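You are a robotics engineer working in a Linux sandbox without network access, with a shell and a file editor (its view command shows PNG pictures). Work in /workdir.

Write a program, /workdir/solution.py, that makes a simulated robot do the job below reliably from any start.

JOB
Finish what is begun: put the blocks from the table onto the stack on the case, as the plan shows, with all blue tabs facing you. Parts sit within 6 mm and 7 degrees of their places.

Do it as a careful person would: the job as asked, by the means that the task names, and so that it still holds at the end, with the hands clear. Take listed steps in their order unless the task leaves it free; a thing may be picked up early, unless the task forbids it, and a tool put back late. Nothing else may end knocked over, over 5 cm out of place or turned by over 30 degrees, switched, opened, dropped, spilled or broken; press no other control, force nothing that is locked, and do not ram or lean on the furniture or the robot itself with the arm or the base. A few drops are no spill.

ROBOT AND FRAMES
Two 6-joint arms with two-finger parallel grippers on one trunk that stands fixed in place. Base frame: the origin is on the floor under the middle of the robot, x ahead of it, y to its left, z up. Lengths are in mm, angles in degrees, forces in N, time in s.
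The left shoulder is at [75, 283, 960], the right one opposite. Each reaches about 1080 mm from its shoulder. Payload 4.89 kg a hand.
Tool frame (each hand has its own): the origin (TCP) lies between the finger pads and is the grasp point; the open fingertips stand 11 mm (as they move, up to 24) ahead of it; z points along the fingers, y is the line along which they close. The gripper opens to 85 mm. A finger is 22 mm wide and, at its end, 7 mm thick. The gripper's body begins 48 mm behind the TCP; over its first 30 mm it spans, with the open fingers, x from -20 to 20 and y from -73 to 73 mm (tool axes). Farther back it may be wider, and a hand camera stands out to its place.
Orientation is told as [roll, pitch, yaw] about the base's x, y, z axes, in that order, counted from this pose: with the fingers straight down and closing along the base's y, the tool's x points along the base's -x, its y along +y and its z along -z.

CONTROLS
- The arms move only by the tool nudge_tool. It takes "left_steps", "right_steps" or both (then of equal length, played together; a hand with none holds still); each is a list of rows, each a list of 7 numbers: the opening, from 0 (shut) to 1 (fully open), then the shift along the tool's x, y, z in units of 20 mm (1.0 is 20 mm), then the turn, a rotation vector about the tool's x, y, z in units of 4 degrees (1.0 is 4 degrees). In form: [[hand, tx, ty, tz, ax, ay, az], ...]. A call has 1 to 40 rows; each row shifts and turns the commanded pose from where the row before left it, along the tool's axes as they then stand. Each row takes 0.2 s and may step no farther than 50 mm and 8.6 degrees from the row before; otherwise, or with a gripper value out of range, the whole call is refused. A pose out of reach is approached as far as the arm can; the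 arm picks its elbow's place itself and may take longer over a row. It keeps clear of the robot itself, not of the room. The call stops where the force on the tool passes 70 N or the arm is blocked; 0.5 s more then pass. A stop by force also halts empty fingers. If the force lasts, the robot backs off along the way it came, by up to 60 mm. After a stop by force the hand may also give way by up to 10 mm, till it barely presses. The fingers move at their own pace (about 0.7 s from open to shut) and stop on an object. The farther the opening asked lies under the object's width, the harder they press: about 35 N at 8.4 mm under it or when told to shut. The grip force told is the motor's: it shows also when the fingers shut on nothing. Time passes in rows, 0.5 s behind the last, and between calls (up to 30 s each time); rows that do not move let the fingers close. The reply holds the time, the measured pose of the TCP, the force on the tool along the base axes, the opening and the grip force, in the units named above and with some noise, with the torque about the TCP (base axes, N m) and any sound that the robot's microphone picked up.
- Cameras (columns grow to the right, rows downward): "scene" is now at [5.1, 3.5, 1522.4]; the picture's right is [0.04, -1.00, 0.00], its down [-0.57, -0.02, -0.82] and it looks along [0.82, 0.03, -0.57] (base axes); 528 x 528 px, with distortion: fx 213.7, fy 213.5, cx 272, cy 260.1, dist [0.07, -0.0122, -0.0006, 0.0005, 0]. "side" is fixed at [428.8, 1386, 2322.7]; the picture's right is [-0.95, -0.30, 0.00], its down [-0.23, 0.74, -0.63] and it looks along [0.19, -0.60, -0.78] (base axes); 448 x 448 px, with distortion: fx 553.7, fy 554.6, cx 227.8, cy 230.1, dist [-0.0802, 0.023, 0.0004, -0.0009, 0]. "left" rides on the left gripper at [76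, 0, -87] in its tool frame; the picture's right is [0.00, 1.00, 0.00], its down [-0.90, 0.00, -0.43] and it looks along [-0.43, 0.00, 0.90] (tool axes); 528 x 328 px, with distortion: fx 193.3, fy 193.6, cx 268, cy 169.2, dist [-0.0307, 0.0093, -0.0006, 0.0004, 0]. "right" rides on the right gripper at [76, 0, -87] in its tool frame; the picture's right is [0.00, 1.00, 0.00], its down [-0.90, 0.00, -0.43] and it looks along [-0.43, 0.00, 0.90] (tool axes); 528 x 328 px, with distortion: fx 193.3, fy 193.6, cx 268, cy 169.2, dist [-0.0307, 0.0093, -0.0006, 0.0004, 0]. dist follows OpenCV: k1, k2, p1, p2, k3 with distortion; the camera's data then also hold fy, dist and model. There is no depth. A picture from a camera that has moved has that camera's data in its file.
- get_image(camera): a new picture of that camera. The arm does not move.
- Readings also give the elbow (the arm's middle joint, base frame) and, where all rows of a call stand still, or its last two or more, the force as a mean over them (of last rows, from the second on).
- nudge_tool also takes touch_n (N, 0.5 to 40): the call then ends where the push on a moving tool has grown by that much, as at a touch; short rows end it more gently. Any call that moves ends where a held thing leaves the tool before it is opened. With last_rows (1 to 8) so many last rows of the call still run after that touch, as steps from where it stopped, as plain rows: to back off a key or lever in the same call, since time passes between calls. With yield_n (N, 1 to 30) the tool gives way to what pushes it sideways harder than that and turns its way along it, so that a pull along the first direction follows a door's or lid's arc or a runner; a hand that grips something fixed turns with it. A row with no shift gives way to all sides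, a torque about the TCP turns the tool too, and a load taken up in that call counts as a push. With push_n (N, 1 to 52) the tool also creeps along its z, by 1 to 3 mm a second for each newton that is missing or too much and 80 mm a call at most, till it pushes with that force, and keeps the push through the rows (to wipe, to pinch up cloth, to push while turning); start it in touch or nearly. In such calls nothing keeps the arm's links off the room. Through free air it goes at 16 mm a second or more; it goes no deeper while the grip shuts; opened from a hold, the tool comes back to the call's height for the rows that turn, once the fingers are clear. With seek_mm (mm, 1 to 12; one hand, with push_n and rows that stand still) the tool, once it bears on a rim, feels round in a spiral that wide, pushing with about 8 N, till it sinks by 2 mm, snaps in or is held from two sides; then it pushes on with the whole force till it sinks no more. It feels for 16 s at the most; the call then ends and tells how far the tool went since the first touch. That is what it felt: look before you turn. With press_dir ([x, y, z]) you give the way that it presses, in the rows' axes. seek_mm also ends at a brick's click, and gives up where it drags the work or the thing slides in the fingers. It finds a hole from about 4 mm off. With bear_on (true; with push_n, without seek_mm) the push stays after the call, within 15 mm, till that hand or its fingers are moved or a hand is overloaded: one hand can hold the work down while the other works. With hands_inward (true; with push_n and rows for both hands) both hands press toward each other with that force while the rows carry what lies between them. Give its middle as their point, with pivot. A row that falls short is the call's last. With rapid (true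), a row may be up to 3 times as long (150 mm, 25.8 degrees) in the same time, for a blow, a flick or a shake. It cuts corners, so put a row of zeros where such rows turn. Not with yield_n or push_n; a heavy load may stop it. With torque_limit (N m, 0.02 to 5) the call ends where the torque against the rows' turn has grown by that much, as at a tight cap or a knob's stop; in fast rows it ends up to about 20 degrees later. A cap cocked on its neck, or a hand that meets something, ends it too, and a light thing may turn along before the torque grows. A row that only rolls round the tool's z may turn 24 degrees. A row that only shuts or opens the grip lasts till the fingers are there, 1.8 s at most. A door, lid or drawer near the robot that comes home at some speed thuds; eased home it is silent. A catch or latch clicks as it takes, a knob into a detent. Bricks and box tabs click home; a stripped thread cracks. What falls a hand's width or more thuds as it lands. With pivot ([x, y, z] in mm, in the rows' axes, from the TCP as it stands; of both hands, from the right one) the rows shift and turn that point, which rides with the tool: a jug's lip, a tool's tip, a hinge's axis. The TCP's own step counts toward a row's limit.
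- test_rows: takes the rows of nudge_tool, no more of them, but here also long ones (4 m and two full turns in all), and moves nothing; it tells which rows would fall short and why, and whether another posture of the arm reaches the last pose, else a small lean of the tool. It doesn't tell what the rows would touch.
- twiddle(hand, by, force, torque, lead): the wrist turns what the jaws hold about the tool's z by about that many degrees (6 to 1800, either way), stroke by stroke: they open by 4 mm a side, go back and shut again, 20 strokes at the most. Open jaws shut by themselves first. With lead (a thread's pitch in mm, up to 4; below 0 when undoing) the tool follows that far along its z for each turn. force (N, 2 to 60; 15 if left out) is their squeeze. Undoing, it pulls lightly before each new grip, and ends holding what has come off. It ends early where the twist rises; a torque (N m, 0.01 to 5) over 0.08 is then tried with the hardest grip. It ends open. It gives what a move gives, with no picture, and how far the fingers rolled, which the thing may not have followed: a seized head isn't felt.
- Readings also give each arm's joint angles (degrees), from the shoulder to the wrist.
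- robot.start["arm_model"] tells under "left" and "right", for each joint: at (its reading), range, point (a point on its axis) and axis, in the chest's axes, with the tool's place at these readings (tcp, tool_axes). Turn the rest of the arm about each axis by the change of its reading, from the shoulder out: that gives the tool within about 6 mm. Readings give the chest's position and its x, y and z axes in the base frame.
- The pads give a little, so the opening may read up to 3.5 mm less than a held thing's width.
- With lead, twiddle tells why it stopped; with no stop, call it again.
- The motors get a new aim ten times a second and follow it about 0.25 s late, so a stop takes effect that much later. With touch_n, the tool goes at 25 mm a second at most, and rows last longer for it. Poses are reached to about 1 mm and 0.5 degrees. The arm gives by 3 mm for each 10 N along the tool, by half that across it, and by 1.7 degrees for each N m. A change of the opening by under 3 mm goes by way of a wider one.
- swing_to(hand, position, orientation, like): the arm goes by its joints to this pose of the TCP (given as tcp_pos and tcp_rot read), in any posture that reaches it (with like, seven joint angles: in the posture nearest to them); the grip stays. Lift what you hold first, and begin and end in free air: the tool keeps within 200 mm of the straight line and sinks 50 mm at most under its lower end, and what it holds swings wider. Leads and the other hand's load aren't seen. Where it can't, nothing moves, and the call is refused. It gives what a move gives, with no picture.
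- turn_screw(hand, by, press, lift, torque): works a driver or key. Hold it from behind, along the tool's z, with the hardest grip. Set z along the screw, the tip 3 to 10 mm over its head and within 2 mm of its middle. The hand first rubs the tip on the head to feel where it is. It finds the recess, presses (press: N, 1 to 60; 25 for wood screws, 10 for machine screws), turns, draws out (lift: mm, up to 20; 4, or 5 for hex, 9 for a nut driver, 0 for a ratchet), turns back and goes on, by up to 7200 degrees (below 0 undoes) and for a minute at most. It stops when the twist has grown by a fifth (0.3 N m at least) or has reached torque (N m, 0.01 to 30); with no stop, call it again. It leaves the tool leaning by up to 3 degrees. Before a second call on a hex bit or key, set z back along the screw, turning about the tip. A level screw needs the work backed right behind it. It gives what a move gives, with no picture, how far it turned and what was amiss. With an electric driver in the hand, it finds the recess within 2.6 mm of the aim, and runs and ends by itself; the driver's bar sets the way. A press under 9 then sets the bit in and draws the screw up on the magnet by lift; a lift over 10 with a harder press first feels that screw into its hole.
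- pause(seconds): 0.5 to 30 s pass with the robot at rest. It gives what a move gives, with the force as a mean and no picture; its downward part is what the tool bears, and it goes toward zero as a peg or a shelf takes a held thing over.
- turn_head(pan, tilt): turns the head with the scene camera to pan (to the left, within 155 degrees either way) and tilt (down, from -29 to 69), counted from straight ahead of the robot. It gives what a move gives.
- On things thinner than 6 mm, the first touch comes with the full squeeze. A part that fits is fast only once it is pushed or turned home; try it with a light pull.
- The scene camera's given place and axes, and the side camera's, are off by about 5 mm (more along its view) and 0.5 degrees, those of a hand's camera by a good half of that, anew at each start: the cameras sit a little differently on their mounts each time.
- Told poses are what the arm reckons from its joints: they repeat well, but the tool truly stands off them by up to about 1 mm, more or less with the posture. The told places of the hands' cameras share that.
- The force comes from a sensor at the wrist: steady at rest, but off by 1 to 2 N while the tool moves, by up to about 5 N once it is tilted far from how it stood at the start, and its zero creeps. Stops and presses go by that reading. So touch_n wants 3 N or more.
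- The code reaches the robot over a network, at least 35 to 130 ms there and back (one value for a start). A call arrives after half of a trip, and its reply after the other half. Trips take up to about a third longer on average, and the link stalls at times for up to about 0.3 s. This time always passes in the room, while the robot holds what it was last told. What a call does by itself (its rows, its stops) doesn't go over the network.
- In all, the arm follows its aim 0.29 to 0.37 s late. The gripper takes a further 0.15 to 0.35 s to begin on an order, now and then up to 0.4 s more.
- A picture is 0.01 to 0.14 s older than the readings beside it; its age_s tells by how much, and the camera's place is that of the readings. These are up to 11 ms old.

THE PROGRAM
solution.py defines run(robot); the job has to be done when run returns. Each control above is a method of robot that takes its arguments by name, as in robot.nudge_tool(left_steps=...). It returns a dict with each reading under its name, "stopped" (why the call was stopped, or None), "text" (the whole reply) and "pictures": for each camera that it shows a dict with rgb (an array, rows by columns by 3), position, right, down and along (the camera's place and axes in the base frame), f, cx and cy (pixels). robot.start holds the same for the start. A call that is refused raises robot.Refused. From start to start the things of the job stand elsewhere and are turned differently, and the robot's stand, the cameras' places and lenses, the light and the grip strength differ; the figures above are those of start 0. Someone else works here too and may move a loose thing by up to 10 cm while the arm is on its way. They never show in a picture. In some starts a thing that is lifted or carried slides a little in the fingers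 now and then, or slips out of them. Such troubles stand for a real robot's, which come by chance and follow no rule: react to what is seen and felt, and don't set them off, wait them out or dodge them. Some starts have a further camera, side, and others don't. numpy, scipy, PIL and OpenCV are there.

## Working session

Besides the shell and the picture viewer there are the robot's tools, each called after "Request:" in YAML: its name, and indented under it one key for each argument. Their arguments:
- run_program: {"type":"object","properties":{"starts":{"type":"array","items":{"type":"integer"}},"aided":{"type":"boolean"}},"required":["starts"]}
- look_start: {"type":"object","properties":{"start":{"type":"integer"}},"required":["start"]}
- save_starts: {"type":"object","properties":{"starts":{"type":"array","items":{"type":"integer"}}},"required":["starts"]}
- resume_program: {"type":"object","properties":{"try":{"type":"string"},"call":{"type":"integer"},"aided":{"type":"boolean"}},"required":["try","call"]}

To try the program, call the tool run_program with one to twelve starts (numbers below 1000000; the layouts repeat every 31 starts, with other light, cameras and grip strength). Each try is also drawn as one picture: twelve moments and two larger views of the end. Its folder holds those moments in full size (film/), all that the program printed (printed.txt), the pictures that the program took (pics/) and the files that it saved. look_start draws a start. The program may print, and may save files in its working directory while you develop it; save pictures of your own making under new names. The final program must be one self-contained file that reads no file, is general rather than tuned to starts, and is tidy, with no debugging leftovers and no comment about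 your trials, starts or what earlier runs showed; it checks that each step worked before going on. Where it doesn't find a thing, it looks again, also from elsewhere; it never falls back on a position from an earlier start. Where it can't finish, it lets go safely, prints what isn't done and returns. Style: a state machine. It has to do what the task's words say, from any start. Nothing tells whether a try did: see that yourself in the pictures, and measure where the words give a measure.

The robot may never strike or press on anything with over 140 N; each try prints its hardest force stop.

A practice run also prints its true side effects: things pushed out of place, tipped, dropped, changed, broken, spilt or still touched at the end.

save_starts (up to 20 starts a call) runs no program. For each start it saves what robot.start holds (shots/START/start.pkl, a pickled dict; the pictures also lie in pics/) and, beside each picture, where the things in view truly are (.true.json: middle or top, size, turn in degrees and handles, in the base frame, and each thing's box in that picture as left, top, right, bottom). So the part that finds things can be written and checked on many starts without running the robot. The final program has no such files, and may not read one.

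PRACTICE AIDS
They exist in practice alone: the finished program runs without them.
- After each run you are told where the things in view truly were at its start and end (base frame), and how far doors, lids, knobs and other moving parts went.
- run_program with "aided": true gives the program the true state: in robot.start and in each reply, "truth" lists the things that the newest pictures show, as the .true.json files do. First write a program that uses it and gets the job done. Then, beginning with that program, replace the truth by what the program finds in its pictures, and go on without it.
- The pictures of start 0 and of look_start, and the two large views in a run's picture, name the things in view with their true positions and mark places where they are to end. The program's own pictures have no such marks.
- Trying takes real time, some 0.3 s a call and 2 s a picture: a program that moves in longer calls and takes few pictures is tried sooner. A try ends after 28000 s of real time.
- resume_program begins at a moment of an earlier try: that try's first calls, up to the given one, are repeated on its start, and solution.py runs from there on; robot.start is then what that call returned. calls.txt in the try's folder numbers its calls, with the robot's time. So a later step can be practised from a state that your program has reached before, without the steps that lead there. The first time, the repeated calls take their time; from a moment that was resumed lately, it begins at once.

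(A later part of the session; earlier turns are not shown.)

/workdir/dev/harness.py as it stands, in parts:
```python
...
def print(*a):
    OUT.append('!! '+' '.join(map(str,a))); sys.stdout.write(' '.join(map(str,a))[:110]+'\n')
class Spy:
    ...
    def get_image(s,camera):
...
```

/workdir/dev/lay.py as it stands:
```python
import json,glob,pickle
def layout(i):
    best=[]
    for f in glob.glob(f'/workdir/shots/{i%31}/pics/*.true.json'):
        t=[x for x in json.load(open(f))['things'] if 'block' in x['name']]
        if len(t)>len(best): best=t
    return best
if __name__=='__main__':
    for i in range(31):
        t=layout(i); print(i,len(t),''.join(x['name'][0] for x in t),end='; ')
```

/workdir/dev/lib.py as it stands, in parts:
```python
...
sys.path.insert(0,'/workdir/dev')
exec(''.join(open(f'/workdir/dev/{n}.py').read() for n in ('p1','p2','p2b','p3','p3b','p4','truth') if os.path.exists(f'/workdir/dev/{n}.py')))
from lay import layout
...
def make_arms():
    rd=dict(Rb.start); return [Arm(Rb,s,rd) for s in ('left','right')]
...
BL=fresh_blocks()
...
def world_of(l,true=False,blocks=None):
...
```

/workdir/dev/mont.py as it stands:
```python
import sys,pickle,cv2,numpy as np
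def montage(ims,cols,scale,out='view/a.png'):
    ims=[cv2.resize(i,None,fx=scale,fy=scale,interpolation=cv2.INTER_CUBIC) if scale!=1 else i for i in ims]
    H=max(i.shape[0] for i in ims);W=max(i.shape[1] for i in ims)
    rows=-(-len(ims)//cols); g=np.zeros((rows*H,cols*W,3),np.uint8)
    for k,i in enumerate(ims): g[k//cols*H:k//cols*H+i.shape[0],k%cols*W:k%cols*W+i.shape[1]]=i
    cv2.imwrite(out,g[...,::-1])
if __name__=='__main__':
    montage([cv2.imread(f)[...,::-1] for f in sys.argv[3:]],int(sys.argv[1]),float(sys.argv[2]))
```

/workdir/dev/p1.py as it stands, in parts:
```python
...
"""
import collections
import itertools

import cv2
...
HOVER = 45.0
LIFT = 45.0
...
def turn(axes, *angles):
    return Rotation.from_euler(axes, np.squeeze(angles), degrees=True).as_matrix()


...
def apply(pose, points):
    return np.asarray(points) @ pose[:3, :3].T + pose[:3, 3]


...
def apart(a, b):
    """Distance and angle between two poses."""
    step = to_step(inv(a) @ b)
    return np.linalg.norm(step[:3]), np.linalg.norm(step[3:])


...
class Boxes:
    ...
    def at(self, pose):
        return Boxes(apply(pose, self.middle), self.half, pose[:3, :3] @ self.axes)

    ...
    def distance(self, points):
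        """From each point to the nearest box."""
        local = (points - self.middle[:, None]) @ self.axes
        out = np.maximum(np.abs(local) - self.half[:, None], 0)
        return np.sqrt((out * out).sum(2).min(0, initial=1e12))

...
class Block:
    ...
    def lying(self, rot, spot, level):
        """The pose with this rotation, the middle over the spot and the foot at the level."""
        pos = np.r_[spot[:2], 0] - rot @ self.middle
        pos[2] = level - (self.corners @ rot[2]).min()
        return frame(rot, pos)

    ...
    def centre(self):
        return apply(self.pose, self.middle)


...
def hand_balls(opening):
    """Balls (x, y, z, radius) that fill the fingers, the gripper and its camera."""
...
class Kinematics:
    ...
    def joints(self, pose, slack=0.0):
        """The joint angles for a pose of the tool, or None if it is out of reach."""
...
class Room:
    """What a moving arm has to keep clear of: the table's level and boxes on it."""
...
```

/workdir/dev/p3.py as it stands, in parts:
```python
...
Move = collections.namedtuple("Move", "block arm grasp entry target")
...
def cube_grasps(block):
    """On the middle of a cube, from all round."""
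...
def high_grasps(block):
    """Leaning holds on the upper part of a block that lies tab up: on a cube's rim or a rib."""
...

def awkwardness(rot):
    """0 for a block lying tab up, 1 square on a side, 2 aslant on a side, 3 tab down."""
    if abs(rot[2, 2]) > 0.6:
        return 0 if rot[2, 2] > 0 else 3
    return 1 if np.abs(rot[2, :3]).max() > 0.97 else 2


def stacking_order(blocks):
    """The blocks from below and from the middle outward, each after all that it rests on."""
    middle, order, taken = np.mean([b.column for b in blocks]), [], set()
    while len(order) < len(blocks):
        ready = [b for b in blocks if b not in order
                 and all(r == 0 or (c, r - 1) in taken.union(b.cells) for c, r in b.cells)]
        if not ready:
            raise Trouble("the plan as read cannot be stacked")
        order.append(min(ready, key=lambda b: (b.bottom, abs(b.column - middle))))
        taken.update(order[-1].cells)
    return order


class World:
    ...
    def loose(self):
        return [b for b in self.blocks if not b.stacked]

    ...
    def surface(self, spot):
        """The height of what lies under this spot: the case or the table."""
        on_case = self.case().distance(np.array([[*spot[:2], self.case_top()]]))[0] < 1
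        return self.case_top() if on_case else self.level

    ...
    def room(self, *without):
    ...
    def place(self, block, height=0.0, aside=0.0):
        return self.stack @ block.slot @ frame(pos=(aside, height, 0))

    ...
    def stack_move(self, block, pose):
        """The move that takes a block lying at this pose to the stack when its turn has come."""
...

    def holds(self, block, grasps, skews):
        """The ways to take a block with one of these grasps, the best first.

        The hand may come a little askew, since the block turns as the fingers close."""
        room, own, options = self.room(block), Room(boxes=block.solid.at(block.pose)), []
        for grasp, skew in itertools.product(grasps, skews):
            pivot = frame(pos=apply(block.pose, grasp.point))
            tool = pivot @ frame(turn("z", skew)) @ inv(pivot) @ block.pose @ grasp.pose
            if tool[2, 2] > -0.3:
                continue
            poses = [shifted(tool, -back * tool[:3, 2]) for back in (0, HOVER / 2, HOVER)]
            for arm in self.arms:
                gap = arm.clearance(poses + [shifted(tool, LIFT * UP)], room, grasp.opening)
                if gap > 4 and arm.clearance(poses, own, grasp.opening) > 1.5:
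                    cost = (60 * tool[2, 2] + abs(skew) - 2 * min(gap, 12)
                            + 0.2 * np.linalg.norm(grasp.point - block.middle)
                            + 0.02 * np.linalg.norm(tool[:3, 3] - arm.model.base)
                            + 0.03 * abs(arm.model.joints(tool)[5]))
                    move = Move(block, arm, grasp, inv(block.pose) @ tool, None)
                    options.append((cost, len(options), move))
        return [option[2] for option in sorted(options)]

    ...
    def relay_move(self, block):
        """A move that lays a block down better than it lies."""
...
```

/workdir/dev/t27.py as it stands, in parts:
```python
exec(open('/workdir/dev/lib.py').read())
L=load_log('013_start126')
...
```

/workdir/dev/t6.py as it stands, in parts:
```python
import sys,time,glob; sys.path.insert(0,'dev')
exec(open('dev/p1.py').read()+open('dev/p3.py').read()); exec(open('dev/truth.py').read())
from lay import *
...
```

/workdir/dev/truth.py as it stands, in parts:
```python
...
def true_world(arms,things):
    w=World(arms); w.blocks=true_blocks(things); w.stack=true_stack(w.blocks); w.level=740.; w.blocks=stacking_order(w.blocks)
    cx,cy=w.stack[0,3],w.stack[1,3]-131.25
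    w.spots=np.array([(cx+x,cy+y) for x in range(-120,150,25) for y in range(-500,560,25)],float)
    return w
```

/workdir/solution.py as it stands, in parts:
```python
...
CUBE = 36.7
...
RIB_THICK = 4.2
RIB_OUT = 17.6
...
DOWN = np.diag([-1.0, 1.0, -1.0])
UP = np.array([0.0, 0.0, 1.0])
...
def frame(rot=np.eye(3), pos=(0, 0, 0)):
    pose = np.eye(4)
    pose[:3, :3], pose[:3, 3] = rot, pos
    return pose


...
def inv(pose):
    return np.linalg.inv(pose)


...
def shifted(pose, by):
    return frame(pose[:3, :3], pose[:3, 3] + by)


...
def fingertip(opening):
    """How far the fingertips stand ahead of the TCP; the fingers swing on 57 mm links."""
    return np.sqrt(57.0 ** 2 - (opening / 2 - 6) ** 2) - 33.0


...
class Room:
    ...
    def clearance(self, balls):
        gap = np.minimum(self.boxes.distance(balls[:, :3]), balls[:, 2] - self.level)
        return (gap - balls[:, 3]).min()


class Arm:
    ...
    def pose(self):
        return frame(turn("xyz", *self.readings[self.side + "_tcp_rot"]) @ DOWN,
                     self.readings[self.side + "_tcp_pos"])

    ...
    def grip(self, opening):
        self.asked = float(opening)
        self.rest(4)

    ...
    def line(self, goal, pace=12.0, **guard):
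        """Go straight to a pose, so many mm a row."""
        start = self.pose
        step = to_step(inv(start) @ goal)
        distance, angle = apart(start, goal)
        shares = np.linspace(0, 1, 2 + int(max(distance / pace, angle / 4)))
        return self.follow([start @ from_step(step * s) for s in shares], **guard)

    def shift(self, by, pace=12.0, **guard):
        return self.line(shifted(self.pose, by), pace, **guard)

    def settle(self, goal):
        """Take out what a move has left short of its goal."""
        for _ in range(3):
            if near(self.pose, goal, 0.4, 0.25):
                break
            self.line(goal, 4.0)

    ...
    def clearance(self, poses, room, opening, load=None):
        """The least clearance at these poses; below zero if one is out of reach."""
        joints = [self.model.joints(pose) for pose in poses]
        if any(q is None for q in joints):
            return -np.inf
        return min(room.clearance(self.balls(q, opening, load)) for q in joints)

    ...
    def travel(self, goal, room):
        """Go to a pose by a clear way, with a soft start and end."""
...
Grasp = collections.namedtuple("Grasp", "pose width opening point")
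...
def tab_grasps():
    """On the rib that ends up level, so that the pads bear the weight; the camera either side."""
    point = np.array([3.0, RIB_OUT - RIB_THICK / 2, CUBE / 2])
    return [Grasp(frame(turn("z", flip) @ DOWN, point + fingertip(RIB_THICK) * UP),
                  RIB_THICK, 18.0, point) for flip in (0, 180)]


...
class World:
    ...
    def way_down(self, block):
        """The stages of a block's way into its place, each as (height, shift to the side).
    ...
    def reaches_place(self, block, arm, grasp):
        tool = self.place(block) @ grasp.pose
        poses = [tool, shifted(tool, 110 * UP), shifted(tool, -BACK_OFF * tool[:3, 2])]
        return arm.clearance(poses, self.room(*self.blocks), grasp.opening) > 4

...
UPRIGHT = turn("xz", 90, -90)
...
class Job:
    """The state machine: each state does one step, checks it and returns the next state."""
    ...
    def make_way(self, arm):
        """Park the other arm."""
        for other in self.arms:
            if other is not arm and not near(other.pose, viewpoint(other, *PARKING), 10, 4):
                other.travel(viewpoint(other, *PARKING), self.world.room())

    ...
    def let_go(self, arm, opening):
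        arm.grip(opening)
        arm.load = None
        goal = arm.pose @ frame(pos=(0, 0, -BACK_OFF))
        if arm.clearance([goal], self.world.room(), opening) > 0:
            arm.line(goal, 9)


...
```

```bash
cd /workdir; cp dev/p3.py dev/p3_027.py.bak; cat > dev/t41.py <<'E'
exec(open('dev/lib.py').read())
L=pickle.load(open('runs/029_start930008/log.pkl','rb'))
logs=['026_start118','026_start119','026_start1204','026_start1214','026_start129','026_start620030']
base=[]
for r in logs:
    l=pickle.load(open(f'runs/{r}/log.pkl','rb'))[10]; l.pop('picture'); base.append(l)
rng=np.random.default_rng(int(sys.argv[1])); res=[]
only=set(map(int,sys.argv[3].split(','))) if len(sys.argv)>3 else None
for n in range(int(sys.argv[2])):
    w=world_of(base[rng.integers(6)]); k=rng.integers(3,10); order=w.loose(); b=order[k-3]
    for o in order[:k-3]: o.stacked=True; o.pose=w.place(o)
    rests=b.rests(margin=3)
    while True:
        c=apply(w.place(b),b.middle); spot=c[:2]+[rng.uniform(-190,290),rng.uniform(-230,230)]
        rest=rests[rng.integers(len(rests))]; lev=w.surface(spot)
        p=b.lying(turn('z',rng.uniform(0,360))@rest,spot,lev)
        if lev>w.level and abs(spot[0]-c[0])>85: continue
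        if w.room(b).boxes.distance(apply(p,b.skin)+[0,0,3]).min()>2: break
    if only and n not in only: continue
    b.pose=p; t=time.time(); chain=[awkwardness(p)]; ok=False
    for i in range(6):
        if w.stack_move(b,b.pose): ok=True; break
        m=w.relay_move(b)
        if not m: break
        b.pose=m.target; chain.append(awkwardness(b.pose))
    reach=min(np.linalg.norm(spot-a.model.base[:2]) for a in w.arms)
    res.append((ok,len(chain)-1))
    if not ok or len(chain)>4 or only: print(n,'ok' if ok else 'FAIL',b.colour,chain,'dx',int(spot[0]-c[0]),'reach',int(reach),'case' if lev>w.level else '','gap',int(w.room(b).boxes.distance(apply(p,b.skin)+[0,0,0 if lev==w.level else 40]).min()),round(time.time()-t),'s',flush=True)
print('ok',sum(r[0] for r in res),'of',len(res),'moves',np.bincount([r[1] for r in res if r[0]]))
E
export OMP_NUM_THREADS=1; (timeout 560 python dev/t41.py 1 70 > /tmp/c1.txt &  timeout 560 python dev/t41.py 2 70 > /tmp/c2.txt; wait); cat /tmp/c1.txt /tmp/c2.txt
```

```text
0 FAIL pink [2] dx 266 reach 1105  gap 18 0 s
1 FAIL orange [1] dx 207 reach 1008  gap 34 0 s
2 FAIL blue [1] dx 171 reach 996  gap 17 0 s
3 FAIL blue [1] dx 27 reach 842 case gap 5 0 s
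5 FAIL blue [1] dx -57 reach 763 case gap 9 0 s
6 FAIL yellow [1] dx 250 reach 1005  gap 119 0 s
10 FAIL white [1] dx 195 reach 939  gap 68 0 s
11 FAIL teal [1] dx 230 reach 1012  gap 76 0 s
13 FAIL red [1] dx 92 reach 888  gap 26 0 s
14 FAIL orange [1] dx 178 reach 1016  gap 30 0 s
15 FAIL blue [2] dx 141 reach 958  gap 7 0 s
16 FAIL blue [0] dx 288 reach 1071  gap 135 0 s
17 FAIL orange [1] dx 176 reach 1014  gap 29 0 s
18 FAIL yellow [2, 1] dx 213 reach 983  gap 31 0 s
19 FAIL pink [1] dx 96 reach 901  gap 74 0 s
20 FAIL pink [1] dx -152 reach 728  gap 12 0 s
21 FAIL orange [1] dx 186 reach 1038  gap 63 0 s
22 FAIL pink [1] dx -118 reach 627  gap 118 0 s
23 FAIL teal [1] dx 277 reach 1109  gap 123 0 s
27 FAIL red [2] dx 175 reach 971  gap 62 0 s
28 FAIL yellow [2] dx 185 reach 1029  gap 23 0 s
29 FAIL orange [1] dx -173 reach 617  gap 13 0 s
30 FAIL pink [2, 1] dx -113 reach 690  gap 79 1 s
32 FAIL blue [2, 1] dx -150 reach 657  gap 4 0 s
33 FAIL orange [1] dx -160 reach 679  gap 20 0 s
34 FAIL red [2] dx 229 reach 995  gap 71 0 s
38 FAIL pink [1] dx 77 reach 870 case gap 17 0 s
39 FAIL teal [3] dx 273 reach 1052  gap 132 0 s
40 FAIL pink [1] dx 79 reach 886 case gap 17 0 s
41 FAIL yellow [2, 1] dx -164 reach 680  gap 22 0 s
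42 FAIL orange [1] dx -188 reach 685  gap 16 0 s
44 FAIL teal [1] dx 196 reach 956  gap 63 0 s
45 FAIL yellow [1] dx -129 reach 709  gap 7 0 s
46 FAIL white [1] dx 60 reach 872 case gap 10 0 s
48 FAIL teal [2] dx 253 reach 1028  gap 95 0 s
50 FAIL blue [1] dx -58 reach 714 case gap 4 0 s
52 FAIL yellow [1] dx 158 reach 976  gap 7 0 s
54 FAIL red [1] dx 249 reach 1012  gap 108 0 s
56 FAIL red [1] dx 176 reach 1052  gap 30 0 s
58 FAIL teal [3, 1] dx 243 reach 990  gap 44 0 s
59 FAIL pink [1] dx 238 reach 1034  gap 7 0 s
60 FAIL pink [0] dx 134 reach 1003  gap 3 1 s
61 FAIL white [3, 1] dx 169 reach 924  gap 11 0 s
62 FAIL teal [2, 1] dx 139 reach 944  gap 26 0 s
63 FAIL red [1] dx 286 reach 1039  gap 158 0 s
67 FAIL pink [1] dx -128 reach 675  gap 4 0 s
68 FAIL blue [1] dx 70 reach 886 case gap 9 0 s
69 FAIL blue [2] dx 280 reach 1100  gap 18 0 s
ok 22 of 70 moves [ 5 12  5]
1 FAIL white [1] dx 274 reach 1090  gap 46 0 s
3 FAIL yellow [2] dx 253 reach 1062  gap 71 0 s
5 FAIL red [1] dx 223 reach 1054  gap 80 0 s
8 FAIL pink [2] dx 170 reach 1012  gap 19 0 s
9 FAIL pink [1] dx -169 reach 694  gap 33 0 s
11 FAIL blue [1] dx -164 reach 675  gap 25 0 s
12 FAIL blue [1] dx 196 reach 975  gap 20 0 s
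16 FAIL orange [1] dx 263 reach 1072  gap 105 0 s
17 FAIL yellow [1] dx 272 reach 1049  gap 122 0 s
19 FAIL pink [1] dx 43 reach 792  gap 79 0 s
20 FAIL pink [1] dx 193 reach 994  gap 74 0 s
21 FAIL orange [1] dx -184 reach 644  gap 79 0 s
23 FAIL white [1] dx 257 reach 1037  gap 104 0 s
24 FAIL yellow [1] dx -179 reach 697  gap 11 0 s
25 FAIL pink [1] dx 216 reach 1014  gap 93 0 s
26 FAIL white [3] dx 263 reach 1060  gap 22 0 s
27 FAIL pink [0] dx 150 reach 964  gap 9 1 s
28 FAIL orange [1] dx 157 reach 983  gap 39 0 s
30 FAIL blue [2, 1] dx 71 reach 877 case gap 18 0 s
31 FAIL red [1] dx 182 reach 983  gap 51 0 s
32 FAIL orange [0] dx 201 reach 1060  gap 82 0 s
33 FAIL red [2] dx 195 reach 1018  gap 34 0 s
34 FAIL yellow [1] dx 71 reach 853 case gap 28 0 s
36 FAIL teal [2] dx 169 reach 980  gap 17 0 s
38 FAIL red [2] dx 273 reach 1123  gap 11 0 s
39 FAIL white [3] dx 163 reach 992  gap 7 0 s
41 FAIL red [1] dx 224 reach 1035  gap 65 0 s
42 FAIL red [1] dx 163 reach 959  gap 36 0 s
43 FAIL teal [1] dx 288 reach 1080  gap 159 0 s
44 FAIL blue [1] dx -84 reach 767 case gap 27 0 s
45 FAIL orange [1] dx 134 reach 930  gap 12 0 s
46 FAIL yellow [1] dx 206 reach 990  gap 35 0 s
47 FAIL pink [1] dx -167 reach 683  gap 22 0 s
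51 FAIL orange [1] dx -29 reach 758  gap 14 0 s
52 FAIL teal [1] dx 253 reach 1038  gap 127 0 s
54 FAIL red [1] dx 142 reach 917  gap 5 0 s
55 FAIL pink [1] dx 28 reach 776  gap 80 0 s
57 FAIL blue [1] dx 199 reach 1070  gap 45 0 s
58 FAIL pink [1] dx 260 reach 1105  gap 12 0 s
59 FAIL pink [1] dx 56 reach 896 case gap 4 0 s
60 FAIL orange [1] dx 224 reach 1034  gap 104 0 s
61 FAIL blue [1] dx 250 reach 1018  gap 11 0 s
63 FAIL teal [1] dx 257 reach 1017  gap 113 0 s
64 FAIL red [0] dx 187 reach 1005  gap 32 1 s
65 FAIL yellow [2] dx 0 reach 762  gap 11 0 s
67 FAIL red [1] dx -75 reach 790 case gap 7 0 s
68 FAIL teal [3, 1] dx 128 reach 880  gap 62 0 s
69 FAIL teal [1] dx 83 reach 847 case gap 6 0 s
ok 22 of 70 moves [ 4 14  4]
```

```bash
cd /workdir; cat > dev/probe5.py <<'E'

def DBG(*a): pass
np.set_printoptions(precision=1,suppress=True,linewidth=200)
def run(robot):
    job=Job(robot); n=int(round(robot.start['left_tcp_pos'][0]*10))
    things=[t for t in robot.start['truth'] if 'block' in t['name']]
    w=job.world=true_world(job.arms,things); out=[]
    def truth(arm,b):
        r=robot.get_image(camera=arm.side); c=apply(arm.pose@inv(arm.grasp),b.middle)
        t=min([t for t in r['truth'] if 'block' in t['name']],key=lambda t:np.linalg.norm(t['centre']-c))
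        mid=(b.corners.max(0)+b.corners.min(0))/2
        return f"{apply(inv(arm.pose@inv(arm.grasp)),t['centre'])-mid} yaw {t['yaw']} tilt {t['tilt']} op {arm.opening}"
    rib,gap=CASES[layout_id(things)]
    for b in w.loose():
        if rib=='level': gs=tab_grasps()
        else:
            p=np.array([RIB_THICK/2-RIB_OUT,-3.0,CUBE/2]); gs=[Grasp(frame(turn('z',f)@DOWN,p+fingertip(RIB_THICK)*UP),RIB_THICK,18.,p) for f in (90,-90)]
        opts=[]
        for arm in job.arms:
            for g in gs:
                g=g._replace(pose=shifted(g.pose,gap*UP)); tool=b.pose@g.pose
                goal=frame(UPRIGHT,(1000,arm.sign*150,1060))@g.pose
                if goal[2,0]>-.5 and arm.clearance([tool,shifted(tool,45*UP),goal],w.room(b),18)>7: opts.append((np.linalg.norm(tool[:3,3]-arm.model.base),len(opts),arm,g,tool,goal))
        if not opts: continue
        _,_,arm,g,tool,goal=min(opts)
        try:
            job.make_way(arm); arm.asked=18.; arm.travel(shifted(tool,45*UP),w.room()); arm.line(tool,5); arm.settle(tool); arm.grip(0); arm.load,arm.grasp=b,g.pose
            arm.shift(45*UP,9); arm.rest(3); s=f'{rib} {gap} {b.colour}: lifted {truth(arm,b)}'
            if arm.opening>2:
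                arm.travel(goal,w.room(b)); arm.rest(3); s+=f' | up {truth(arm,b)}'
            if arm.opening>2:
                for k in range(3): arm.shift(-20*UP,2.5); arm.rest(5); arm.shift(20*UP,4); arm.rest(5)
                s+=f' | later {truth(arm,b)}'
            if arm.opening>2:
                arm.travel(shifted(tool,45*UP),w.room(b)); arm.line(tool,5,touch_n=5)
            else: s+=' FELL'
            print(s); job.let_go(arm,18)
        except Trouble as t: print(b.colour,t); job.let_go(arm,18)
def layout_id(things): return int(round(sum(t['centre'][0]+2*t['centre'][1] for t in things[3:])/20))
E
python - <<'E'
import sys; sys.path.insert(0,'/workdir/dev')
from lay import layout
def layout_id(things): return int(round(sum(t['centre'][0]+2*t['centre'][1] for t in things[3:])/20))
C={layout_id(layout(i)):c for i,c in {0:('level',8.5),1:('upright',8.5),3:('upright',10),15:('level',7)}.items()}
src=''.join(open(f'/workdir/dev/{n}.py').read() for n in 'p1 p2 p2b p3 p3b p4 truth probe5'.split())
src=src.replace("CASES[layout_id(things)]","CASES[min(CASES,key=lambda k:abs(k-layout_id(things)))]")
open('/workdir/solution.py','w').write(src+f'\nCASES={C}\n'); print(C)
E
```

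```text
{429: ('level', 8.5), 369: ('upright', 8.5), 278: ('upright', 10), 420: ('level', 7)}
```

Request:
run_program:
  starts: [0,1,3,15]
  aided: true

```text
start 0: the program ran to its end; ended at 327 s after 161 calls; force stops 0; side effects: none; picture: runs/030_start0/film.png
truly, at the start (base frame, mm): square block middle [793.0, -13.0, 857.0], turned -90.0 degrees; l-shaped block middle [794.0, 81.0, 857.0], turned -90.0 degrees; l-shaped block middle [794.0, 193.0, 857.0], turned -90.0 degrees; zigzag block middle [834.0, 654.0, 765.0], turned 75.0 degrees; zigzag block middle [872.0, 361.0, 765.0], turned -180.0 degrees; t-shaped block middle [677.0, 437.0, 765.0], turned -26.0 degrees; l-shaped block middle [829.0, 490.0, 765.0], turned -92.0 degrees; t-shaped block middle [780.0, -245.0, 765.0], turned 161.0 degrees; l-shaped block middle [1013.0, -28.0, 765.0], turned -40.0 degrees; straight block middle [659.0, -208.0, 765.0], turned 63.0 degrees; small aluminium case middle [793.0, 100.0, 780.0], turned -90.0 degrees
truly, at the end (base frame, mm): square block middle [793.0, -13.0, 857.0], turned -90.0 degrees; l-shaped block middle [794.0, 81.0, 857.0], turned -90.0 degrees; l-shaped block middle [794.0, 193.0, 857.0], turned -90.0 degrees; zigzag block middle [834.0, 653.0, 765.0], turned 75.0 degrees; zigzag block middle [871.0, 361.0, 765.0], turned -180.0 degrees; t-shaped block middle [706.0, 448.0, 765.0], turned -12.0 degrees; l-shaped block middle [829.0, 491.0, 765.0], turned -92.0 degrees; t-shaped block middle [781.0, -245.0, 765.0], turned 161.0 degrees; l-shaped block middle [1013.0, -28.0, 765.0], turned -40.0 degrees; straight block middle [659.0, -208.0, 765.0], turned 63.0 degrees; small aluminium case middle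 [793.0, 100.0, 780.0], turned -90.0 degrees
level 8.5 blue: lifted [0.4 0.5 0.6] yaw 180.0 tilt 0 op 4.4 | up [ 0.5  0.5 -0.5] yaw -90.0 tilt 90 op 4.4 | later [ 0.3  0.4 -0.2] yaw -90.0 tilt 89 op 4.4
white the left arm did not arrive (stopped in row 5 (left hand): the held thing left the tool; the commanded pose is now the measured one)
level 8.5 yellow: lifted [-0.6 -0.3 -0.8] yaw 75.0 tilt 0 op 4.4 | up [ 0.1  0.6 -0.2] yaw -90.0 tilt 90 op 4.4 | later [-0.7  0.9 -0.2] yaw -90.0 tilt 89 op 4.4
level 8.5 pink: lifted [-0.8  0.2 -0.2] yaw -92.0 tilt 0 op 4.4 | up [ 0.   0.7 -0.1] yaw -91.0 tilt 90 op 4.4 | later [-0.7  0.5  0.1] yaw -91.0 tilt 90 op 4.4
level 8.5 teal: lifted [ 0.  -0.1  0.3] yaw 161.0 tilt 0 op 4.4 | up [-0.5  0.   0.7] yaw -89.0 tilt 90 op 4.4 | later [-0.3 -0.5  1.1] yaw -89.0 tilt 90 op 4.4
level 8.5 orange: lifted [ 0.3 -0.  -0.1] yaw 63.0 tilt 0 op 4.4 | up [ 0.4 -0.6 -0.7] yaw -90.0 tilt 90 op 4.4 | later [ 0.3  0.2 -0. ] yaw -90.0 tilt 90 op 4.4

start 1: the program ran to its end; ended at 0 s after 0 calls; force stops 0; side effects: none; picture: runs/030_start1/film.png
truly, at the start (base frame, mm): square block middle [793.0, -63.0, 857.0], turned -90.0 degrees; l-shaped block middle [794.0, 31.0, 857.0], turned -90.0 degrees; l-shaped block middle [794.0, 143.0, 857.0], turned -90.0 degrees; zigzag block middle [725.0, 307.0, 765.0], turned -83.0 degrees; zigzag block middle [932.0, 301.0, 765.0], turned -81.0 degrees; t-shaped block middle [746.0, 480.0, 765.0], turned 54.0 degrees; l-shaped block middle [933.0, 499.0, 765.0], turned -77.0 degrees; t-shaped block middle [813.0, -221.0, 765.0], turned 167.0 degrees; l-shaped block middle [991.0, -237.0, 765.0], turned -178.0 degrees; straight block middle [683.0, -350.0, 765.0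], turned 50.0 degrees; small aluminium case middle [793.0, 50.0, 780.0], turned -90.0 degrees
truly, at the end (base frame, mm): square block middle [793.0, -63.0, 857.0], turned -90.0 degrees; l-shaped block middle [794.0, 31.0, 857.0], turned -90.0 degrees; l-shaped block middle [794.0, 143.0, 857.0], turned -90.0 degrees; zigzag block middle [725.0, 307.0, 765.0], turned -83.0 degrees; zigzag block middle [932.0, 301.0, 765.0], turned -81.0 degrees; t-shaped block middle [746.0, 480.0, 765.0], turned 54.0 degrees; l-shaped block middle [933.0, 499.0, 765.0], turned -77.0 degrees; t-shaped block middle [813.0, -221.0, 765.0], turned 167.0 degrees; l-shaped block middle [991.0, -237.0, 765.0], turned -178.0 degrees; straight block middle [683.0, -350.0, 765.0], turned 50.0 degrees; small aluminium case middle [793.0, 50.0, 780.0], turned -90.0 degrees

start 3: the program ran to its end; ended at 0 s after 0 calls; force stops 0; side effects: none; picture: runs/030_start3/film.png
truly, at the start (base frame, mm): square block middle [793.0, -113.0, 857.0], turned -90.0 degrees; l-shaped block middle [793.0, -19.0, 857.0], turned -90.0 degrees; l-shaped block middle [794.0, 93.0, 857.0], turned -90.0 degrees; zigzag block middle [775.0, 289.0, 765.0], turned 90.0 degrees; zigzag block middle [1007.0, -49.0, 765.0], turned -50.0 degrees; t-shaped block middle [918.0, 285.0, 765.0], turned -9.0 degrees; l-shaped block middle [821.0, 505.0, 765.0], turned -151.0 degrees; t-shaped block middle [808.0, -328.0, 765.0], turned -96.0 degrees; l-shaped block middle [713.0, -469.0, 765.0], turned 26.0 degrees; straight block middle [647.0, -302.0, 765.0], turned -75.0 degrees; small aluminium case middle [793.0, 0.0, 780.0], turned -90.0 degrees
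truly, at the end (base frame, mm): square block middle [793.0, -113.0, 857.0], turned -90.0 degrees; l-shaped block middle [793.0, -19.0, 857.0], turned -90.0 degrees; l-shaped block middle [794.0, 93.0, 857.0], turned -90.0 degrees; zigzag block middle [775.0, 289.0, 765.0], turned 90.0 degrees; zigzag block middle [1007.0, -49.0, 765.0], turned -50.0 degrees; t-shaped block middle [918.0, 285.0, 765.0], turned -9.0 degrees; l-shaped block middle [821.0, 505.0, 765.0], turned -151.0 degrees; t-shaped block middle [808.0, -328.0, 765.0], turned -96.0 degrees; l-shaped block middle [713.0, -469.0, 765.0], turned 26.0 degrees; straight block middle [647.0, -302.0, 765.0], turned -75.0 degrees; small aluminium case middle [793.0, 0.0, 780.0], turned -90.0 degrees

start 15: the program ran to its end; ended at 339 s after 174 calls; force stops 0; side effects: none; picture: runs/030_start15/film.png
truly, at the start (base frame, mm): square block middle [793.0, -63.0, 857.0], turned -90.0 degrees; l-shaped block middle [794.0, 31.0, 857.0], turned -90.0 degrees; l-shaped block middle [794.0, 143.0, 857.0], turned -90.0 degrees; zigzag block middle [695.0, 309.0, 765.0], turned -110.0 degrees; zigzag block middle [937.0, 342.0, 765.0], turned -25.0 degrees; t-shaped block middle [746.0, 515.0, 765.0], turned -30.0 degrees; l-shaped block middle [894.0, 518.0, 765.0], turned 99.0 degrees; t-shaped block middle [811.0, -268.0, 765.0], turned -160.0 degrees; l-shaped block middle [989.0, -13.0, 765.0], turned 27.0 degrees; straight block middle [634.0, -51.0, 765.0], turned -71.0 degrees
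truly, at the end (base frame, mm): square block middle [793.0, -63.0, 857.0], turned -90.0 degrees; l-shaped block middle [794.0, 31.0, 857.0], turned -90.0 degrees; l-shaped block middle [794.0, 143.0, 857.0], turned -90.0 degrees; zigzag block middle [695.0, 310.0, 765.0], turned -110.0 degrees; zigzag block middle [939.0, 342.0, 765.0], turned -25.0 degrees; t-shaped block middle [746.0, 516.0, 765.0], turned -30.0 degrees; l-shaped block middle [895.0, 518.0, 765.0], turned 99.0 degrees; t-shaped block middle [811.0, -268.0, 765.0], turned -160.0 degrees; l-shaped block middle [989.0, -13.0, 765.0], turned 27.0 degrees; straight block middle [635.0, -50.0, 765.0], turned -71.0 degrees; small aluminium case middle [793.0, 50.0, 780.0], turned -90.0 degrees
level 7 blue: lifted [ 0.4  0.3 -0.3] yaw -25.0 tilt 0 op 4.4 | up [ 0.5  1.2 -0.8] yaw -90.0 tilt 90 op 4.4 | later [ 0.6  0.3 -0.4] yaw -90.0 tilt 90 op 4.4
level 7 white: lifted [-0.4  0.1  0.6] yaw -30.0 tilt 0 op 4.4 | up [-0.4  0.7  0.6] yaw -90.0 tilt 90 op 4.4 | later [-0.8  1.1  0.9] yaw -90.0 tilt 90 op 4.4
level 7 yellow: lifted [-0.3  0.  -0.1] yaw -110.0 tilt 0 op 4.4 | up [-0.   1.3  0.2] yaw -90.0 tilt 90 op 4.4 | later [-0.6  0.6 -0.2] yaw -90.0 tilt 90 op 4.4
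level 7 pink: lifted [-0.1  0.3 -0.5] yaw 99.0 tilt 0 op 4.4 | up [-0.1  0.3 -1.2] yaw -90.0 tilt 90 op 4.4 | later [-0.3  0.4 -0.8] yaw -90.0 tilt 89 op 4.4
level 7 teal: lifted [-0.7  0.2  0.2] yaw -160.0 tilt 0 op 4.4 | up [-0.2  0.5 -0. ] yaw -90.0 tilt 90 op 4.4 | later [-0.1  0.3 -0.6] yaw -90.0 tilt 90 op 4.4
level 7 orange: lifted [-0.  -0.3  0.5] yaw -71.0 tilt 0 op 4.4 | up [-0.3  0.3  1.1] yaw -90.0 tilt 90 op 4.4 | later [0.5 0.1 1. ] yaw -90.0 tilt 89 op 4.4
```

```bash
cd /workdir; cp dev/final_027.py solution.py; cp dev/p4.py dev/p4_027.py.bak; cp dev/p1.py dev/p1_027.py.bak; python - <<'E'
p='dev/p3.py'; s=open(p).read()
a=s.index('def awkwardness'); b=s.index('def stacking_order')
s=s[:a]+'''def suits(block, grasp, rest):
    """Whether the hand stays above the table when it holds a block that rests so."""
    tool, balls = block.lying(rest, (0, 0), 0) @ grasp.pose, hand_balls(grasp.opening)
    return tool[2, 2] < -0.4 and (apply(tool, balls[:, :3])[:, 2] - balls[:, 3]).min() > 4


@functools.lru_cache
def turnings(block):
    """The rests from which a block can be turned tab up, those with the fewest turns first.

    Each comes with the grasps that take the block on to an earlier one."""
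    found, left = [(block.steady[0], [])], block.steady[1:]
    for _ in range(3):
        onward = [g for g in cube_grasps(block) if any(suits(block, g, r) for r, _ in found)]
        ways = [(rest, [g for g in onward if suits(block, g, rest)]) for rest in left]
        found += [(rest, grasps) for rest, grasps in ways if grasps]
        left = [rest for rest, grasps in ways if not grasps]
    return found


'''+s[b:]
a=s.index('    def holds(')
s=s[:a]+'''    def holds(self, block, pose, grasps, skews=(0,)):
        """The ways to take a block lying at this pose with one of these grasps, the best first.

        The hand may come a little askew, since the block turns as the fingers close."""
        room, own, options = self.room(block), Room(boxes=block.solid.at(pose)), []
        for grasp, skew in itertools.product(grasps, skews):
            pivot = frame(pos=apply(pose, grasp.point))
            tool = pivot @ frame(turn("z", skew)) @ inv(pivot) @ pose @ grasp.pose
            if tool[2, 2] > -0.3:
                continue
            poses = [shifted(tool, -back * tool[:3, 2]) for back in (0, HOVER / 2, HOVER)]
            for arm in self.arms:
                gap = arm.clearance(poses + [shifted(tool, LIFT * UP)], room, grasp.opening)
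                if gap > 4 and arm.clearance(poses, own, grasp.opening) > 1.5:
                    cost = (60 * tool[2, 2] + abs(skew) - 2 * min(gap, 12)
                            + 0.2 * np.linalg.norm(grasp.point - block.middle)
                            + 0.02 * np.linalg.norm(tool[:3, 3] - arm.model.base)
                            + 0.03 * abs(arm.model.joints(tool)[5]))
                    move = Move(block, arm, grasp, inv(pose) @ tool, None)
                    options.append((cost, len(options), move))
        return [option[2] for option in sorted(options)]

    def free_poses(self, move, rest):
        """Free poses on the table, resting so, at which this hold can leave its block."""
        block, arm, grasp = move[:3]
        if not suits(block, grasp, rest):
            return
        room, here = self.room(block), block.centre()[:2]
        free = room.boxes.distance(np.c_[self.spots, np.full(len(self.spots), self.level + CUBE)])
        away = {a: np.linalg.norm(self.spots - a.model.base[:2], axis=1) for a in self.arms}
        cost = np.linalg.norm(self.spots - here, axis=1) - 3 * np.minimum(free, 110)
        usable = (free > 70) & (away[arm] < 980) & (np.minimum(*away.values()) < 830)
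        rots = [turn("z", yaw) @ rest for yaw in range(0, 360, 30)]
        for spot in self.spots[usable][np.argsort(cost[usable])][:40]:
            poses = [block.lying(rot, spot, self.level) for rot in rots]
            for pose in sorted(poses, key=lambda p: apart(p, block.pose)[1]):
                tool = pose @ grasp.pose
                ways = [tool, shifted(tool, LIFT * UP), shifted(tool, -HOVER * tool[:3, 2])]
                if (room.boxes.distance(apply(pose, block.skin)).min() > 25
                        and arm.clearance(ways, Room(boxes=room.boxes), grasp.opening) > 15
                        and arm.clearance(ways, room, grasp.opening) > 3):
                    yield pose

    def lay_move(self, block, holds, anyhow=False):
        """The move with one of these holds that leaves the block readiest for the stack.

        anyhow: the block may be left where it cannot be taken on from."""
        for (rest, onward), move in itertools.product(turnings(block), holds):
            for pose in self.free_poses(move, rest):
                if anyhow or (self.holds(block, pose, onward) if onward
                              else self.stack_move(block, pose)):
                    return move._replace(target=pose)
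        return None

    def relay_move(self, block):
        """A move that lays a block down better than it lies."""
        return self.lay_move(block, [move for grasps, skews in choices(block)
                                     for move in self.holds(block, block.pose, grasps, skews)])
'''
s=s.replace('def suits(','''def choices(block):
    c, h = cube_grasps(block), high_grasps(block)
    n = [g._replace(opening=48.0) for g in c]
    V = int(os.environ.get('V', 0))
    out = [(c, (0,))]
    if block.pose[2, 2] > 0.6 or V > 0:
        out += [(h, s) for s in ((0, -8, 8), (-16, 16), (-24, 24))]
    if V > 1:
        out += [(n, (0,))]
    if V > 2:
        out += [(c, (-12, 12)), (c, (-24, 24))]
    return out


def suits(''')
open(p,'w').write(s)
p='dev/p1.py'; s=open(p).read(); s=s.replace('import collections\n','import collections\nimport functools\n'); open(p,'w').write(s)
p='dev/t41.py'; s=open(p).read()
s=s.replace("L=pickle.load(open('runs/029_start930008/log.pkl','rb'))\n","""def awkwardness(rot):
    if abs(rot[2, 2]) > 0.6: return 0 if rot[2, 2] > 0 else 3
    return 1 if np.abs(rot[2, :3]).max() > 0.97 else 2
""")
open(p,'w').write(s)
E
cat > dev/t42.py <<'E'
exec(open('dev/lib.py').read())
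for b in BL[3:]:
    t=time.time(); T=turnings(b); print(b.colour,len(b.steady),[(r[2].round(1).tolist(),len(g)) for r,g in T],round(time.time()-t,1))
E
export OMP_NUM_THREADS=1; python dev/t42.py; (V=0 timeout 540 python dev/t41.py 1 70 > /tmp/c1.txt &  V=3 timeout 540 python dev/t41.py 1 70 > /tmp/c2.txt; wait); tail -1 /tmp/c1.txt; cat /tmp/c2.txt
```

```text
blue 6 [([0.0, 0.0, 1.0], 0), ([0.7, 0.7, 0.0], 4), ([-0.7, -0.7, 0.0], 4), ([1.0, 0.0, 0.0], 45), ([-1.0, 0.0, 0.0], 48), ([0.3, 0.0, -0.9], 8)] 0.1
white 8 [([0.0, 0.0, 1.0], 0), ([1.0, 0.0, 0.0], 6), ([0.0, 1.0, 0.0], 10), ([-0.0, -1.0, 0.0], 10), ([-0.7, 0.7, 0.0], 4), ([-0.7, -0.7, 0.0], 4), ([-1.0, 0.0, 0.0], 4), ([-0.2, 0.2, -1.0], 34)] 0.2
yellow 6 [([0.0, 0.0, 1.0], 0), ([0.7, -0.7, 0.0], 4), ([-0.7, 0.7, 0.0], 4), ([1.0, 0.0, 0.0], 48), ([-1.0, 0.0, 0.0], 45), ([-0.2, 0.2, -1.0], 9)] 0.1
pink 5 [([0.0, 0.0, 1.0], 0), ([1.0, 0.0, 0.0], 6), ([0.0, 1.0, 0.0], 10), ([-0.0, -1.0, 0.0], 12), ([-0.9, 0.4, 0.0], 48)] 0.2
teal 8 [([0.0, 0.0, 1.0], 0), ([1.0, 0.0, 0.0], 4), ([0.7, 0.7, 0.0], 4), ([0.7, -0.7, 0.0], 4), ([0.0, 1.0, 0.0], 10), ([-0.0, -1.0, 0.0], 10), ([-1.0, 0.0, 0.0], 6), ([-0.0, 0.0, -1.0], 36)] 0.2
red 5 [([0.0, 0.0, 1.0], 0), ([1.0, 0.0, 0.0], 12), ([-0.0, -1.0, 0.0], 6), ([-1.0, 0.0, 0.0], 10), ([-0.4, 0.9, 0.0], 48)] 0.2
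orange 6 [([0.0, 0.0, 1.0], 0), ([1.0, 0.0, 0.0], 22), ([-1.0, 0.0, 0.0], 22), ([0.0, 1.0, 0.0], 32), ([-0.0, -1.0, 0.0], 32), ([-0.1, 0.1, -1.0], 50)] 0.2
ok 52 of 70 moves [ 5 12 35]
0 FAIL pink [2] dx 266 reach 1105  gap 18 1 s
1 FAIL orange [1] dx 207 reach 1008  gap 34 1 s
14 FAIL orange [1] dx 178 reach 1016  gap 30 0 s
16 FAIL blue [0] dx 288 reach 1071  gap 135 1 s
21 FAIL orange [1] dx 186 reach 1038  gap 63 0 s
23 FAIL teal [1] dx 277 reach 1109  gap 123 0 s
28 FAIL yellow [2] dx 185 reach 1029  gap 23 0 s
39 FAIL teal [3] dx 273 reach 1052  gap 132 0 s
56 FAIL red [1] dx 176 reach 1052  gap 30 1 s
60 FAIL pink [0] dx 134 reach 1003  gap 3 1 s
69 FAIL blue [2] dx 280 reach 1100  gap 18 0 s
ok 59 of 70 moves [ 5 21 33]
```

```bash
cd /workdir; python - <<'E'
p='dev/p3.py'; s=open(p).read()
s=s.replace("or V > 0:","or V & 1:").replace("if V > 1:","if V & 2:").replace("if V > 2:","if V & 4:")
open(p,'w').write(s)
E
export OMP_NUM_THREADS=1; for V in 0 1 2 4 6 7; do (V=$V python dev/t41.py 1 70 > /tmp/c1.txt &  V=$V python dev/t41.py 2 70 > /tmp/c2.txt; wait); echo $V $(tail -1 /tmp/c1.txt) $(tail -1 /tmp/c2.txt); done; cat /tmp/c2.txt
```

```text
0 ok 52 of 70 moves [ 5 12 35] ok 47 of 70 moves [ 4 14 29]
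1 ok 56 of 70 moves [ 5 19 32] ok 50 of 70 moves [ 4 26 20]
Still running in the background as job /tmp/bash_jobs.1000/ae441adac0f8 (pid 7255).
```

```bash
cat /tmp/bash_jobs.1000/ae441adac0f8/stdout; ps aux | grep t41 | head; tail -3 /tmp/c1.txt /tmp/c2.txt
```

```text
0 ok 52 of 70 moves [ 5 12 35] ok 47 of 70 moves [ 4 14 29]
1 ok 56 of 70 moves [ 5 19 32] ok 50 of 70 moves [ 4 26 20]
2 ok 53 of 70 moves [ 5 12 36] ok 47 of 70 moves [ 4 14 29]
agent     7598  0.0  0.0   4320  2700 ?        S    16:42   0:00 grep t41tail: option used in invalid context -- 3
```

```bash
cd /workdir; cat /tmp/bash_jobs.1000/ae441adac0f8/stdout; cmp solution.py dev/final_027.py && echo final_027 in place; diff dev/p4.py dev/p4_027.py.bak && echo p4 unchanged
cat > dev/t43.py <<'E'
exec(open('dev/lib.py').read())
arms=make_arms(); res=collections.defaultdict(list)
for i in range(31):
    w=true_world(arms,layout(i))
    for b in w.loose():
        h,a=w.way_down(b)[0]
        for arm,g in itertools.product(arms,tab_grasps()):
            if w.reaches_place(b,arm,g):
                for lean in (0,30,40,50,60):
                    res[lean].append(arm.clearance([w.place(b,h+20,a)@frame(turn('x',-lean))@g.pose],w.room(*w.loose()),4.2,apply(inv(g.pose),b.skin)))
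        b.stacked=True; b.pose=w.place(b)
for k,v in res.items():
    v=np.array(v); print(k,len(v),'unreachable',np.isinf(v).sum(),'least gap',v[np.isfinite(v)].min().round(1))
E
OMP_NUM_THREADS=1 python dev/t43.py
```

```text
0 ok 52 of 70 moves [ 5 12 35] ok 47 of 70 moves [ 4 14 29]
1 ok 56 of 70 moves [ 5 19 32] ok 50 of 70 moves [ 4 26 20]
2 ok 53 of 70 moves [ 5 12 36] ok 47 of 70 moves [ 4 14 29]
final_027 in place
p4 unchanged
0 864 unreachable 0 least gap 20.8
30 864 unreachable 0 least gap 14.1
40 864 unreachable 0 least gap 13.3
50 864 unreachable 2 least gap 13.3
60 864 unreachable 40 least gap 14.1
```

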